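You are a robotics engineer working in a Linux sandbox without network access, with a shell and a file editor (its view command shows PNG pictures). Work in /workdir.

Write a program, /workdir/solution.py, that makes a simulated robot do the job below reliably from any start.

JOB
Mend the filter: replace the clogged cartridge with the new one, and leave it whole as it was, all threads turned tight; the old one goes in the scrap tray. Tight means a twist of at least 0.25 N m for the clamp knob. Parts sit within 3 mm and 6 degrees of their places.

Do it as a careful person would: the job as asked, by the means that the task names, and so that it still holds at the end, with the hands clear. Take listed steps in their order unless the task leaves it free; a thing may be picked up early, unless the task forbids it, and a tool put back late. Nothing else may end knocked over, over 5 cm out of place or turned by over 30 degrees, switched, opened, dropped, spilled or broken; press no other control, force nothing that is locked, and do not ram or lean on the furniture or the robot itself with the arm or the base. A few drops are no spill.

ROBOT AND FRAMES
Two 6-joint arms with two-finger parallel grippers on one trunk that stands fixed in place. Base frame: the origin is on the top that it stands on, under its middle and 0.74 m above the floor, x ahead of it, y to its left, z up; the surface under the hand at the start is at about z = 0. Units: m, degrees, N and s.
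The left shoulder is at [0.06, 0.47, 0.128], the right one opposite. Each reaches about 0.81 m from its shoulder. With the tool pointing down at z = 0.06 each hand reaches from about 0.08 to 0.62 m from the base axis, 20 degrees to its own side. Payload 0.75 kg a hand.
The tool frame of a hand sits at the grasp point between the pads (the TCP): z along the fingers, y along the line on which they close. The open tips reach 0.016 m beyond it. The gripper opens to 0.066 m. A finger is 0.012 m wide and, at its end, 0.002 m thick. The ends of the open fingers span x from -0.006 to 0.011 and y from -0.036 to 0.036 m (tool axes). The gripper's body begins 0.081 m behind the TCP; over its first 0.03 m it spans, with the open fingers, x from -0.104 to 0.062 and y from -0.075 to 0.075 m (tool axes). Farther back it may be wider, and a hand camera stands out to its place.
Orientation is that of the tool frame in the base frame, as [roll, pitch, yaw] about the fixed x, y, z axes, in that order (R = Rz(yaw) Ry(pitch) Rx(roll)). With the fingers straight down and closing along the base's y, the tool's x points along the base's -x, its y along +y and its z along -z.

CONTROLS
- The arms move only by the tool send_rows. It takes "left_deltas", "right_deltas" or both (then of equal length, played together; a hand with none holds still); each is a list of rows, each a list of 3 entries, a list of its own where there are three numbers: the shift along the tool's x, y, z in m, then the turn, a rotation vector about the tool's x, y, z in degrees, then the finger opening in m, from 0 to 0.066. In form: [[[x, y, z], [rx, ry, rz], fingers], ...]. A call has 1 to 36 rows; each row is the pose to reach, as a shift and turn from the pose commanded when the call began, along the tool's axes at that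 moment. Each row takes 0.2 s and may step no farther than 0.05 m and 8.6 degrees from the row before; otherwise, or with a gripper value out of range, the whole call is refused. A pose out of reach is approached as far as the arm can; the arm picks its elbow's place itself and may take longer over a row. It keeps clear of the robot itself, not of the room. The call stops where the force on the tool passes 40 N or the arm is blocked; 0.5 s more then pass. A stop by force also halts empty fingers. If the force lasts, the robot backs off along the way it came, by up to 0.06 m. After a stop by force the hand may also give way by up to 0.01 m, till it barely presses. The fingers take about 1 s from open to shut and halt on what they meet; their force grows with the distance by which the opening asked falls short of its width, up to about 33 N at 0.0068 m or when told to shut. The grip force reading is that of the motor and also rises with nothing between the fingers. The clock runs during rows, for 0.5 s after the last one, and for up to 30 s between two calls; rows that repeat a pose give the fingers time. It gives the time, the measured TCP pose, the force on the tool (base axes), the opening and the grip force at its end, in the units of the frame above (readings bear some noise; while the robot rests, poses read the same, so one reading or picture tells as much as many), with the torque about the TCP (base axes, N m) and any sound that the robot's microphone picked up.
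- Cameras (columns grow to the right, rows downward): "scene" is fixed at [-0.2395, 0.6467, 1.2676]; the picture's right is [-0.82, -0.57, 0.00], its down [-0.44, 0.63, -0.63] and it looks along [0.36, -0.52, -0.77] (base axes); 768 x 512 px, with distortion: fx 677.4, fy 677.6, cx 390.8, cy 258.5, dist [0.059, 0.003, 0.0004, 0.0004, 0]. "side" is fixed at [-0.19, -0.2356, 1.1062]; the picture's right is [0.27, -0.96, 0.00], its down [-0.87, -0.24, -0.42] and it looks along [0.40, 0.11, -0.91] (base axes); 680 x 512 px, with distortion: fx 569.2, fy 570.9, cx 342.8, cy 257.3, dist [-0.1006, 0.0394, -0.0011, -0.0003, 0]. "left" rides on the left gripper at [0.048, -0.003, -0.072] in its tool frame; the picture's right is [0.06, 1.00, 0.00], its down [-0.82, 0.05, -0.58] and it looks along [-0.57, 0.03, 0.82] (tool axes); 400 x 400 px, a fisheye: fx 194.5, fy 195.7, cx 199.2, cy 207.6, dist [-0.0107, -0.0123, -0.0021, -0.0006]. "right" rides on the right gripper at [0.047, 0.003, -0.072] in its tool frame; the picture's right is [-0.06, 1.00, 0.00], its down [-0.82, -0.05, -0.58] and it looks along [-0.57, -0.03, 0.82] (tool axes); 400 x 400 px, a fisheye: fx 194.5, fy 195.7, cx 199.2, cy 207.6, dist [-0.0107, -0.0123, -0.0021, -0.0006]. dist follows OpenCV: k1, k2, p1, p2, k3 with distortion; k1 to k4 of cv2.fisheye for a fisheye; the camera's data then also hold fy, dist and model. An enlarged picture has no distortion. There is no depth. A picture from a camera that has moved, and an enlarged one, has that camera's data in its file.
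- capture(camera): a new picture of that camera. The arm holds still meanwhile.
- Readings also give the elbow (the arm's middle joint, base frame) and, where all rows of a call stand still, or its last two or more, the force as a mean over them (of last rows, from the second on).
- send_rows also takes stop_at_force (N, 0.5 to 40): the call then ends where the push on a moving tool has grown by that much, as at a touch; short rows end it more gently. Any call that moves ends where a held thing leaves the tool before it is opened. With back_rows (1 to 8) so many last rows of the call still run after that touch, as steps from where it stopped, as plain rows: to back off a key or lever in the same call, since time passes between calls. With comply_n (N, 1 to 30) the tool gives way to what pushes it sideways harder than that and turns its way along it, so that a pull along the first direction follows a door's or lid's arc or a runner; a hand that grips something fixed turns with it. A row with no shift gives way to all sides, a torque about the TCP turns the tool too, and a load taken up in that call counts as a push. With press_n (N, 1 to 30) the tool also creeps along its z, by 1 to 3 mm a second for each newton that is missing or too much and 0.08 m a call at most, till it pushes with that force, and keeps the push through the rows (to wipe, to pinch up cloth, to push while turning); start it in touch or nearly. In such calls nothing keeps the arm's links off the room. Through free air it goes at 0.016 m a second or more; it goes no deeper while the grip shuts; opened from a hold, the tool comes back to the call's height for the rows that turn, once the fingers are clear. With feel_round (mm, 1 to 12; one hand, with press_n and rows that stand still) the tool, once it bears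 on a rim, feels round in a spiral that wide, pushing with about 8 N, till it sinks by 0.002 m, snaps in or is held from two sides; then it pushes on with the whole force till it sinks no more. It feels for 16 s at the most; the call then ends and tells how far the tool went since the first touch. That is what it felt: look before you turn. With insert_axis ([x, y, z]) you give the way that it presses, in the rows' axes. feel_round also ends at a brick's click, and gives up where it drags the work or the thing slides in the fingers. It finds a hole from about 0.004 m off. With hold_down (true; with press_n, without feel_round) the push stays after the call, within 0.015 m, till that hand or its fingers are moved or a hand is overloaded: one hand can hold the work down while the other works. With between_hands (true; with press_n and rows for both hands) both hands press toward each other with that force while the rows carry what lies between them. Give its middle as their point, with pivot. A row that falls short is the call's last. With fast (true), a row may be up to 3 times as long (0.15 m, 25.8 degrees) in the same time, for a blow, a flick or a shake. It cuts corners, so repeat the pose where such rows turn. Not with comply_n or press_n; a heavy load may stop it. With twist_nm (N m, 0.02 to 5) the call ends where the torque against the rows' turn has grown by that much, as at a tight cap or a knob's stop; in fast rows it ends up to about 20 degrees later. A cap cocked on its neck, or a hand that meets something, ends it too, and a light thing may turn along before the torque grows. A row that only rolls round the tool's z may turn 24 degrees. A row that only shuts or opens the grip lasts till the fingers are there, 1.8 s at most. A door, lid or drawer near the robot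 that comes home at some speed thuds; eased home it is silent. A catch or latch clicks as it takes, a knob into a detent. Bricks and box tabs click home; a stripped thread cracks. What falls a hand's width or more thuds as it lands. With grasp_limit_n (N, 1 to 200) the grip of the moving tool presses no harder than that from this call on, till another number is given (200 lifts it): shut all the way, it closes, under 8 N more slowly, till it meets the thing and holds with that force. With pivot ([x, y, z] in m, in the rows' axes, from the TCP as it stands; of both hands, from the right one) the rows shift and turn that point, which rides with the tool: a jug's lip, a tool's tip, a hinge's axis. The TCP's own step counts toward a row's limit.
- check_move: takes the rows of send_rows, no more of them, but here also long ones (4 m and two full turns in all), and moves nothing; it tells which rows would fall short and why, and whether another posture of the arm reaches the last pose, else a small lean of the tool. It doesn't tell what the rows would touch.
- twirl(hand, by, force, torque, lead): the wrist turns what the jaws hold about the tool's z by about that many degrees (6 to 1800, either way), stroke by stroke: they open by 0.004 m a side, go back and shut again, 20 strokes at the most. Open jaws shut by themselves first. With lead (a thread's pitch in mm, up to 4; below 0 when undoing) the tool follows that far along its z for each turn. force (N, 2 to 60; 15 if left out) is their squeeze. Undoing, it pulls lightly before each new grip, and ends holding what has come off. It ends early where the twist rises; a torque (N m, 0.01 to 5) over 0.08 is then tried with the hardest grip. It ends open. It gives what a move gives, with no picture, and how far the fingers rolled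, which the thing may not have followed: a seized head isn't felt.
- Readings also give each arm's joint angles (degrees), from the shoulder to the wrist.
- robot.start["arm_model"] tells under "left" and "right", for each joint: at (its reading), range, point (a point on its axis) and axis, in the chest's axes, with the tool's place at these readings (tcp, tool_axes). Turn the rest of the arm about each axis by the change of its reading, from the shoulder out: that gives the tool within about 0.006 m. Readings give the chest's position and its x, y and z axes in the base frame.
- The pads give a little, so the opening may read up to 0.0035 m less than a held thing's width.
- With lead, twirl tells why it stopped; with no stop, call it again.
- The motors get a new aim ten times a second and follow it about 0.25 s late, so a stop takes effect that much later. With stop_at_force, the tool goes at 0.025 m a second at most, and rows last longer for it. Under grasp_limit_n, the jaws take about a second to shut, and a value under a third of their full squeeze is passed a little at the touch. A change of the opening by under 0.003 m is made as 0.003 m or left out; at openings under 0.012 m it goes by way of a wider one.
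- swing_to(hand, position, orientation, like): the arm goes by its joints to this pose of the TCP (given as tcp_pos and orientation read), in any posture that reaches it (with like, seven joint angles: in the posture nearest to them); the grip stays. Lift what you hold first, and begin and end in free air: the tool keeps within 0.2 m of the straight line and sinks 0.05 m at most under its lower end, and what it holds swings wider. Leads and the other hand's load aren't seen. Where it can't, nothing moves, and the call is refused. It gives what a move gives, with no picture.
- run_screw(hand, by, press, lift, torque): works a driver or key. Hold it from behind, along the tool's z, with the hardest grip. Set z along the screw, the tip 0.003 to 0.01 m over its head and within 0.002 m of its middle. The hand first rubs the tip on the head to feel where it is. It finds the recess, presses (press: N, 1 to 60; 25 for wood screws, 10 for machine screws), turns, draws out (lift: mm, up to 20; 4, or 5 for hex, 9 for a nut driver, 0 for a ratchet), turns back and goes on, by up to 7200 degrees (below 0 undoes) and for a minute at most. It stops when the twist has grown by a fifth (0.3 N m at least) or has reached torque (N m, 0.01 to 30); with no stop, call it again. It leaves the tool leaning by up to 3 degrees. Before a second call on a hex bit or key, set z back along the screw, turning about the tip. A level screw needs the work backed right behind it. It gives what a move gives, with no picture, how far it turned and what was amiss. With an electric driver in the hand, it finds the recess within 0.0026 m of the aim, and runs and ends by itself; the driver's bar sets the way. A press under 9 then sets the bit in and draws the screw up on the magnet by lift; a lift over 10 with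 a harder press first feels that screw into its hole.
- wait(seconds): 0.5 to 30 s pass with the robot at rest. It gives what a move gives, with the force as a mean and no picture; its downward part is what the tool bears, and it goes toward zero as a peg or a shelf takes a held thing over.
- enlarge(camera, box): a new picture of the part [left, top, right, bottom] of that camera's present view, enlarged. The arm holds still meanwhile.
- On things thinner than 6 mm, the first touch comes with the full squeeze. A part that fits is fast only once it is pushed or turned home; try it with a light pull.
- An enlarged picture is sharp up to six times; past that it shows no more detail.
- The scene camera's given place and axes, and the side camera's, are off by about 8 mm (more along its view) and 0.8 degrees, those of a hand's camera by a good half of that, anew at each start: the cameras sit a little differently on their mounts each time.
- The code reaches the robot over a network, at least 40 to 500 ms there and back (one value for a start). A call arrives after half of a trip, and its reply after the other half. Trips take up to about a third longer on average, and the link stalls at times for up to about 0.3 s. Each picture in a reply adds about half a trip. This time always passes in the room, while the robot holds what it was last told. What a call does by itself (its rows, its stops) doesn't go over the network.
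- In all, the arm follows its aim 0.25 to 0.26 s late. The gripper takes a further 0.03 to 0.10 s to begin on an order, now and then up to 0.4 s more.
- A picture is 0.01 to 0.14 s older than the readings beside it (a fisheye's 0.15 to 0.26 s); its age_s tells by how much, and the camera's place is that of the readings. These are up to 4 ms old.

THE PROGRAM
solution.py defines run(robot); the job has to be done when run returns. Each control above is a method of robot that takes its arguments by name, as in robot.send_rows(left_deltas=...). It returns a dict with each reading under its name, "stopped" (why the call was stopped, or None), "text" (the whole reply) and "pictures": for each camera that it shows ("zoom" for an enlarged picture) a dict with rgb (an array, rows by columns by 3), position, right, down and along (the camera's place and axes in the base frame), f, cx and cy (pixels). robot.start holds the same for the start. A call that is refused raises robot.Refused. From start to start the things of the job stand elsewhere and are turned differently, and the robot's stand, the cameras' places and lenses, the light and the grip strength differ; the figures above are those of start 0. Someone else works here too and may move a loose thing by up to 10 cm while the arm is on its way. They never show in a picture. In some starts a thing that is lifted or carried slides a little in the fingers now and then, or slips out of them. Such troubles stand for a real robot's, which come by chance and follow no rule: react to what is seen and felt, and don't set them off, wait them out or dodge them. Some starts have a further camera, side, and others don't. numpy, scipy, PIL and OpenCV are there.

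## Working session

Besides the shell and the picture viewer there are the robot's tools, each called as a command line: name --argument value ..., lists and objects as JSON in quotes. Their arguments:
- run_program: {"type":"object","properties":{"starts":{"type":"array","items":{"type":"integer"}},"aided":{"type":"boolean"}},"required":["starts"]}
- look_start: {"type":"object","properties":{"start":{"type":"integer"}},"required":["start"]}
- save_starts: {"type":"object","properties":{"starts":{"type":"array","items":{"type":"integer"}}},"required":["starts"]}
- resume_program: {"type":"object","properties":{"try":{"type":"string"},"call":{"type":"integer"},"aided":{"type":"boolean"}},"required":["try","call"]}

Start 0 reads:
time_s: 0.0
left_tcp_pos: [0.3581, 0.3671, 0.3035]
left_orientation: [179.5, -1.1, -180.0]
left_ft_force: [0.1, 0.6, 0.1]
left_moment: [-0.03, -0.03, -0.07]
left_gripper_width: 0.0659
left_finger_force: 0.1
left_joint angles: [19.1, -6.0, 0.0, 82.4, -0.1, 104.8, 19.0]
left_elbow: [0.0858, 0.461, 0.433]
right_tcp_pos: [0.3001, -0.4695, 0.3239]
right_orientation: [-179.9, -1.0, -179.5]
right_ft_force: [-0.9, 0.2, -0.2]
right_moment: [0.0, 0.01, -0.03]
right_gripper_width: 0.0659
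right_finger_force: 0.0
right_joint angles: [0.2, -19.1, 0.0, 91.1, -0.1, 109.0, -0.3]
right_elbow: [0.0181, -0.4699, 0.431]
chest position: [-0.0001, 0.0, 0.1278]
chest axes: [[1.0, 0.0, 0.0], [0.0, 1.0, 0.0], [0.0, 0.0, 1.0]]
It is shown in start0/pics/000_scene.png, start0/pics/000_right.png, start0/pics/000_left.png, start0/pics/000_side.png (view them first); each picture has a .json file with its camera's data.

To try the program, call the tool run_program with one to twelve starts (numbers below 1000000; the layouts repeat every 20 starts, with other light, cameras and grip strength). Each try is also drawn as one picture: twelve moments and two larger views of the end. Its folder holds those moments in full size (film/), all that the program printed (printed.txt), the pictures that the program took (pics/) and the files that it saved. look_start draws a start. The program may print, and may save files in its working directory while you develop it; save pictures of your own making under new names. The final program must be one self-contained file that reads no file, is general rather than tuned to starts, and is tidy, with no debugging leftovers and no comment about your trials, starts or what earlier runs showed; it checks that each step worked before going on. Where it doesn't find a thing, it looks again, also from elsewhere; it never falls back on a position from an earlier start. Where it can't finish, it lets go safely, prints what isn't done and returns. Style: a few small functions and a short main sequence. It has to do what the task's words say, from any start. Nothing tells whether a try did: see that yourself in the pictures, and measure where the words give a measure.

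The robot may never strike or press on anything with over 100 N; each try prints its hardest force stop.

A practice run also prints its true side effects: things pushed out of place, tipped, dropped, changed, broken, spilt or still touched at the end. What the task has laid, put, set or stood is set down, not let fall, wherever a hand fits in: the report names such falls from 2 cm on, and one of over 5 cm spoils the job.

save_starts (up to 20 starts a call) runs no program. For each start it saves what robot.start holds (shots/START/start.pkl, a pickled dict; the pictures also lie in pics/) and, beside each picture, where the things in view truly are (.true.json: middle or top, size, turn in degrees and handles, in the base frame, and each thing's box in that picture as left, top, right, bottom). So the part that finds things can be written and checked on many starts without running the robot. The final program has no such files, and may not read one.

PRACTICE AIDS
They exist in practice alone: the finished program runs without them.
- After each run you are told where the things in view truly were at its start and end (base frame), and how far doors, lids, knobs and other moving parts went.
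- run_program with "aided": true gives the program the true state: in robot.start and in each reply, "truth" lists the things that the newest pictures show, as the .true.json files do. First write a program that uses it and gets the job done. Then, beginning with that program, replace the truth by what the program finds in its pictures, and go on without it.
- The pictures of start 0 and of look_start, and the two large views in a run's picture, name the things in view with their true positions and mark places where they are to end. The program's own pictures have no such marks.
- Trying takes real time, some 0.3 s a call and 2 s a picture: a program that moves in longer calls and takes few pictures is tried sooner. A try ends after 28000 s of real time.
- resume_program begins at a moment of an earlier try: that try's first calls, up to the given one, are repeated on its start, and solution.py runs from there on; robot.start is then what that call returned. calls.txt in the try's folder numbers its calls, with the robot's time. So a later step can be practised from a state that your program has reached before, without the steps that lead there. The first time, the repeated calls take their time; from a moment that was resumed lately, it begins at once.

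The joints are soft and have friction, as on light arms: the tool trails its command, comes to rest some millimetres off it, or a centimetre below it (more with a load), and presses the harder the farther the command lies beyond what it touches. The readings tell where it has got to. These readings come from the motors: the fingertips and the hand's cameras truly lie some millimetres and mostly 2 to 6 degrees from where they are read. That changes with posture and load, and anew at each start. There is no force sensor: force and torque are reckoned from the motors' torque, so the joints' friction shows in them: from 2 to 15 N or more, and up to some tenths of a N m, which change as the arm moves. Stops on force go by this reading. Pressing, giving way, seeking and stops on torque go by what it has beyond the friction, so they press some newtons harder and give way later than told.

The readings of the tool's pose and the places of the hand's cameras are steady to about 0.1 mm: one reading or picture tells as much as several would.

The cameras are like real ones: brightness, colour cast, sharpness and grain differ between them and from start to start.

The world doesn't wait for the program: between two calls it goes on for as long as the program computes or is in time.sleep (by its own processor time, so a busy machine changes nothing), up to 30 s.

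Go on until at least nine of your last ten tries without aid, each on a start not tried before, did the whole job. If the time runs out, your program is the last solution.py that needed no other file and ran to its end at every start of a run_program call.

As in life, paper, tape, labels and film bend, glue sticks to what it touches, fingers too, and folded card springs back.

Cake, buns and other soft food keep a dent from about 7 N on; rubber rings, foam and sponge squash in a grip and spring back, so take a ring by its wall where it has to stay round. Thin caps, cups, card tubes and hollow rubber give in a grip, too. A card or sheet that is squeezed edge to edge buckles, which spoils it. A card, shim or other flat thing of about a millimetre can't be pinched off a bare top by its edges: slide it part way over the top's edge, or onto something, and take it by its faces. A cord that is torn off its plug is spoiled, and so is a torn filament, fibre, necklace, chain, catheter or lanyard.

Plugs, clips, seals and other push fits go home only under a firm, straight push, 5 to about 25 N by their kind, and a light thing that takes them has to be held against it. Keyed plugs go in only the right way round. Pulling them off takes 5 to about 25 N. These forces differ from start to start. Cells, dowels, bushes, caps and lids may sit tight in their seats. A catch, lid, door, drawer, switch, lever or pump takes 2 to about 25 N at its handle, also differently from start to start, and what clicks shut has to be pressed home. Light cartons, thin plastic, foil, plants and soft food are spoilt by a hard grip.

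```bash
cd /workdir && ls -laR . | head -50 && cat start0/pics/*.json; nproc; free -g; python3 -c "import cv2, scipy, numpy; print(cv2.__version__, scipy.__version__, numpy.__version__)"; pip list 2>/dev/null
```

```text
.:
total 16
drwxr-xr-x  4 agent agent 4096 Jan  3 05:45 .
drwxr-xr-x 22 root  root  4096 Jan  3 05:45 ..
drwxr-xr-x  2 agent agent 4096 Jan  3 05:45 pics
drwxr-xr-x  3 agent agent 4096 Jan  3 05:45 start0

./pics:
total 8
drwxr-xr-x 2 agent agent 4096 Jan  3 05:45 .
drwxr-xr-x 4 agent agent 4096 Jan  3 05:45 ..

./start0:
total 12
drwxr-xr-x 3 agent agent 4096 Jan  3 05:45 .
drwxr-xr-x 4 agent agent 4096 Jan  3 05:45 ..
drwxr-xr-x 2 agent agent 4096 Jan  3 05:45 pics

./start0/pics:
total 1332
drwxr-xr-x 2 agent agent   4096 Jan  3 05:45 .
drwxr-xr-x 3 agent agent   4096 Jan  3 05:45 ..
-rw-r--r-- 1 agent agent    274 Jan  1  1970 000_left.json
-rw-r--r-- 1 agent agent 250914 Jan  1  1970 000_left.png
-rw-r--r-- 1 agent agent    279 Jan  1  1970 000_right.json
-rw-r--r-- 1 agent agent 190191 Jan  1  1970 000_right.png
-rw-r--r-- 1 agent agent    275 Jan  1  1970 000_scene.json
-rw-r--r-- 1 agent agent 441886 Jan  1  1970 000_scene.png
-rw-r--r-- 1 agent agent    275 Jan  1  1970 000_side.json
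-rw-r--r-- 1 agent agent 449533 Jan  1  1970 000_side.png
{"position": [0.313, 0.3642, 0.3757], "right": [-0.0599, 0.9982, 0.0083], "down": [0.8266, 0.045, 0.561], "along": [0.5596, 0.0405, -0.8278], "f": 194.5, "cx": 199.2, "cy": 207.6, "fy": 195.7, "dist": [-0.0107, -0.0123, -0.0021, -0.0006], "model": "fisheye", "age_s": 0.221}{"position": [0.2537, -0.467, 0.3961], "right": [0.0511, 0.9987, -0.0035], "down": [0.8264, -0.0404, 0.5617], "along": [0.5607, -0.0316, -0.8274], "f": 194.5, "cx": 199.2, "cy": 207.6, "fy": 195.7, "dist": [-0.0107, -0.0123, -0.0021, -0.0006], "model": "fisheye", "age_s": 0.197}{"position": [-0.2395, 0.6467, 1.2676], "right": [-0.8194, -0.5732, 0.0], "down": [-0.4438, 0.6345, -0.6327], "along": [0.3627, -0.5185, -0.7744], "f": 677.4, "cx": 390.8, "cy": 258.5, "fy": 677.6, "dist": [0.059, 0.003, 0.0004, 0.0004, 0], "model": "radial", "age_s": 0.036}{"position": [-0.19, -0.2356, 1.1062], "right": [0.2687, -0.9632, 0.0], "down": [-0.8746, -0.244, -0.419], "along": [0.4036, 0.1126, -0.908], "f": 569.2, "cx": 342.8, "cy": 257.3, "fy": 570.9, "dist": [-0.1006, 0.0394, -0.0011, -0.0003, 0], "model": "radial", "age_s": 0.032}2
               total        used        free      shared  buff/cache   available
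Mem:               3           0           3           0           0           3
Swap:              0           0           0
4.12.0 1.16.1 2.3.5
```

View /workdir/start0/pics/000_scene.png

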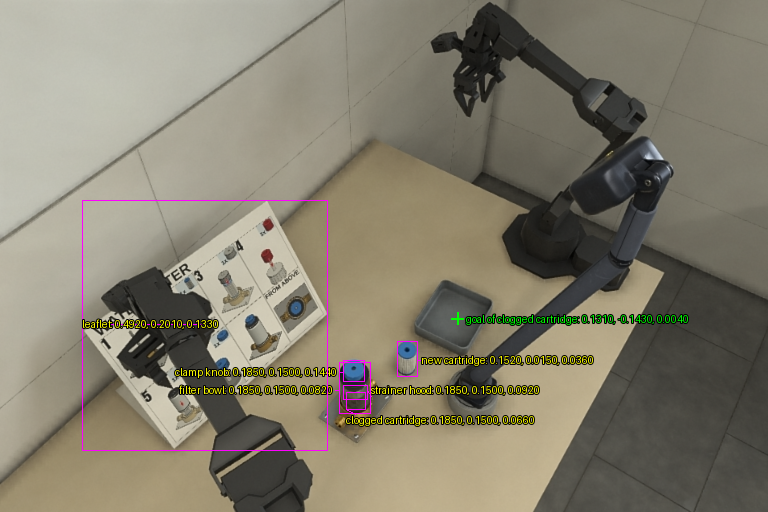

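View /workdir/start0/pics/000_side.png

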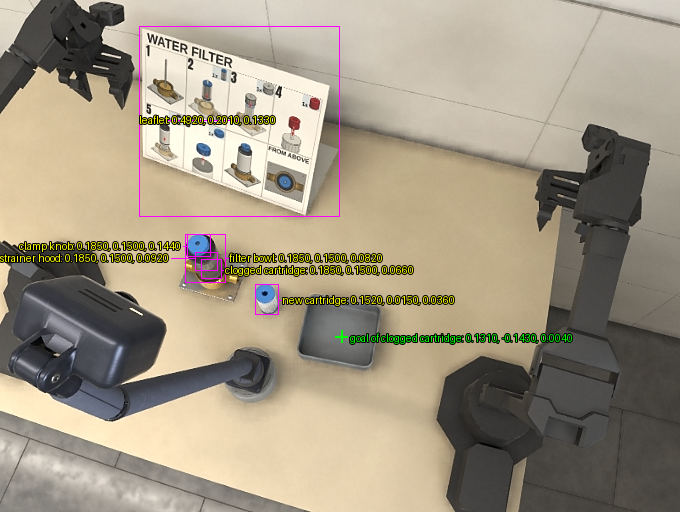

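View /workdir/start0/pics/000_left.png

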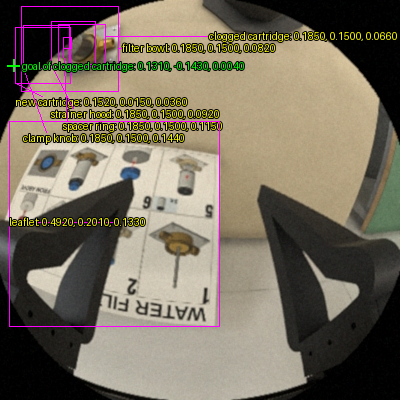

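View /workdir/start0/pics/000_right.png

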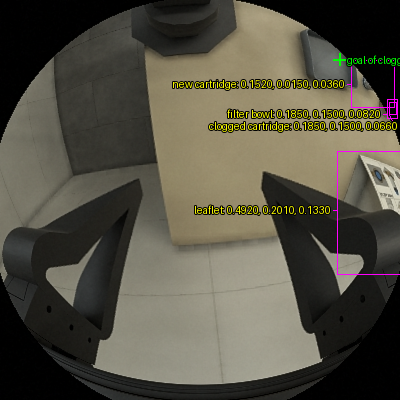

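save_starts --starts '[0,1,2,3,4,5,6,7,8,9,10,11,12,13,14,15,16,17,18,19]'

```text
shots/0: start.pkl, pics/000_scene.true.json, pics/000_right.true.json, pics/000_left.true.json, pics/000_side.true.json
shots/1: start.pkl, pics/000_scene.true.json, pics/000_right.true.json, pics/000_left.true.json, pics/000_side.true.json
shots/2: start.pkl, pics/000_scene.true.json, pics/000_right.true.json, pics/000_left.true.json, pics/000_side.true.json
shots/3: start.pkl, pics/000_scene.true.json, pics/000_right.true.json, pics/000_left.true.json, pics/000_side.true.json
shots/4: start.pkl, pics/000_scene.true.json, pics/000_right.true.json, pics/000_left.true.json, pics/000_side.true.json
shots/5: start.pkl, pics/000_scene.true.json, pics/000_right.true.json, pics/000_left.true.json, pics/000_side.true.json
shots/6: start.pkl, pics/000_scene.true.json, pics/000_right.true.json, pics/000_left.true.json, pics/000_side.true.json
shots/7: start.pkl, pics/000_scene.true.json, pics/000_right.true.json, pics/000_left.true.json, pics/000_side.true.json
shots/8: start.pkl, pics/000_scene.true.json, pics/000_right.true.json, pics/000_left.true.json, pics/000_side.true.json
shots/9: start.pkl, pics/000_scene.true.json, pics/000_right.true.json, pics/000_left.true.json, pics/000_side.true.json
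shots/10: start.pkl, pics/000_scene.true.json, pics/000_right.true.json, pics/000_left.true.json, pics/000_side.true.json
shots/11: start.pkl, pics/000_scene.true.json, pics/000_right.true.json, pics/000_left.true.json, pics/000_side.true.json
shots/12: start.pkl, pics/000_scene.true.json, pics/000_right.true.json, pics/000_left.true.json, pics/000_side.true.json
shots/13: start.pkl, pics/000_scene.true.json, pics/000_right.true.json, pics/000_left.true.json, pics/000_side.true.json
shots/14: start.pkl, pics/000_scene.true.json, pics/000_right.true.json, pics/000_left.true.json, pics/000_side.true.json
shots/15: start.pkl, pics/000_scene.true.json, pics/000_right.true.json, pics/000_left.true.json, pics/000_side.true.json
shots/16: start.pkl, pics/000_scene.true.json, pics/000_right.true.json, pics/000_left.true.json, pics/000_side.true.json
shots/17: start.pkl, pics/000_scene.true.json, pics/000_right.true.json, pics/000_left.true.json, pics/000_side.true.json
shots/18: start.pkl, pics/000_scene.true.json, pics/000_right.true.json, pics/000_left.true.json, pics/000_side.true.json
shots/19: start.pkl, pics/000_scene.true.json, pics/000_right.true.json, pics/000_left.true.json, pics/000_side.true.json
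```

```bash
cd /workdir && ls -R shots | head -40; cat shots/0/pics/*scene*.true.json
```

```text
shots:
0
1
10
11
12
13
14
15
16
17
18
19
2
3
4
5
6
7
8
9

shots/0:
pics
start.pkl

shots/0/pics:
000_left.json
000_left.png
000_left.true.json
000_right.json
000_right.png
000_right.true.json
000_scene.json
000_scene.png
000_scene.true.json
000_side.json
000_side.png
000_side.true.json

{"time_s": 0.0, "things": [{"name": "new cartridge", "centre": [0.152, 0.015, 0.036], "size": [0.039, 0.039, 0.072], "yaw": -60.0, "tilt": 0, "foot_top_z": [0.0, 0.072], "box": [397, 341, 417, 376]}, {"name": "strainer hood", "centre": [0.185, 0.15, 0.092], "size": [0.046, 0.046, 0.027], "yaw": -90.0, "tilt": 0, "foot_top_z": [0.078, 0.105], "box": [343, 385, 367, 399]}, {"name": "spacer ring", "centre": [0.185, 0.15, 0.115], "size": [0.026, 0.026, 0.02], "yaw": -90.0, "tilt": 0, "foot_top_z": [0.105, 0.125]}, {"name": "filter bowl", "centre": [0.185, 0.15, 0.082], "size": [0.058, 0.058, 0.104], "yaw": -90.0, "tilt": 0, "foot_top_z": [0.03, 0.134], "box": [339, 362, 370, 413]}, {"name": "clamp knob", "centre": [0.185, 0.15, 0.144], "size": [0.038, 0.038, 0.02], "yaw": -90.0, "tilt": 0, "foot_top_z": [0.134, 0.154], "box": [343, 360, 364, 381]}, {"name": "clogged cartridge", "centre": [0.185, 0.15, 0.066], "size": [0.039, 0.039, 0.072], "yaw": -90.0, "tilt": 0, "foot_top_z": [0.03, 0.102], "box": [346, 392, 365, 409]}, {"name": "scrap tray", "top": [0.131, -0.143, 0.004], "size": [0.118, 0.138], "yaw": -175.0}, {"name": "leaflet", "centre": [0.492, 0.201, 0.133], "size": [0.42, 0.193, 0.265], "yaw": -97.0, "tilt": 0, "foot_top_z": [0.0, 0.265], "box": [82, 200, 327, 450]}]}
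```

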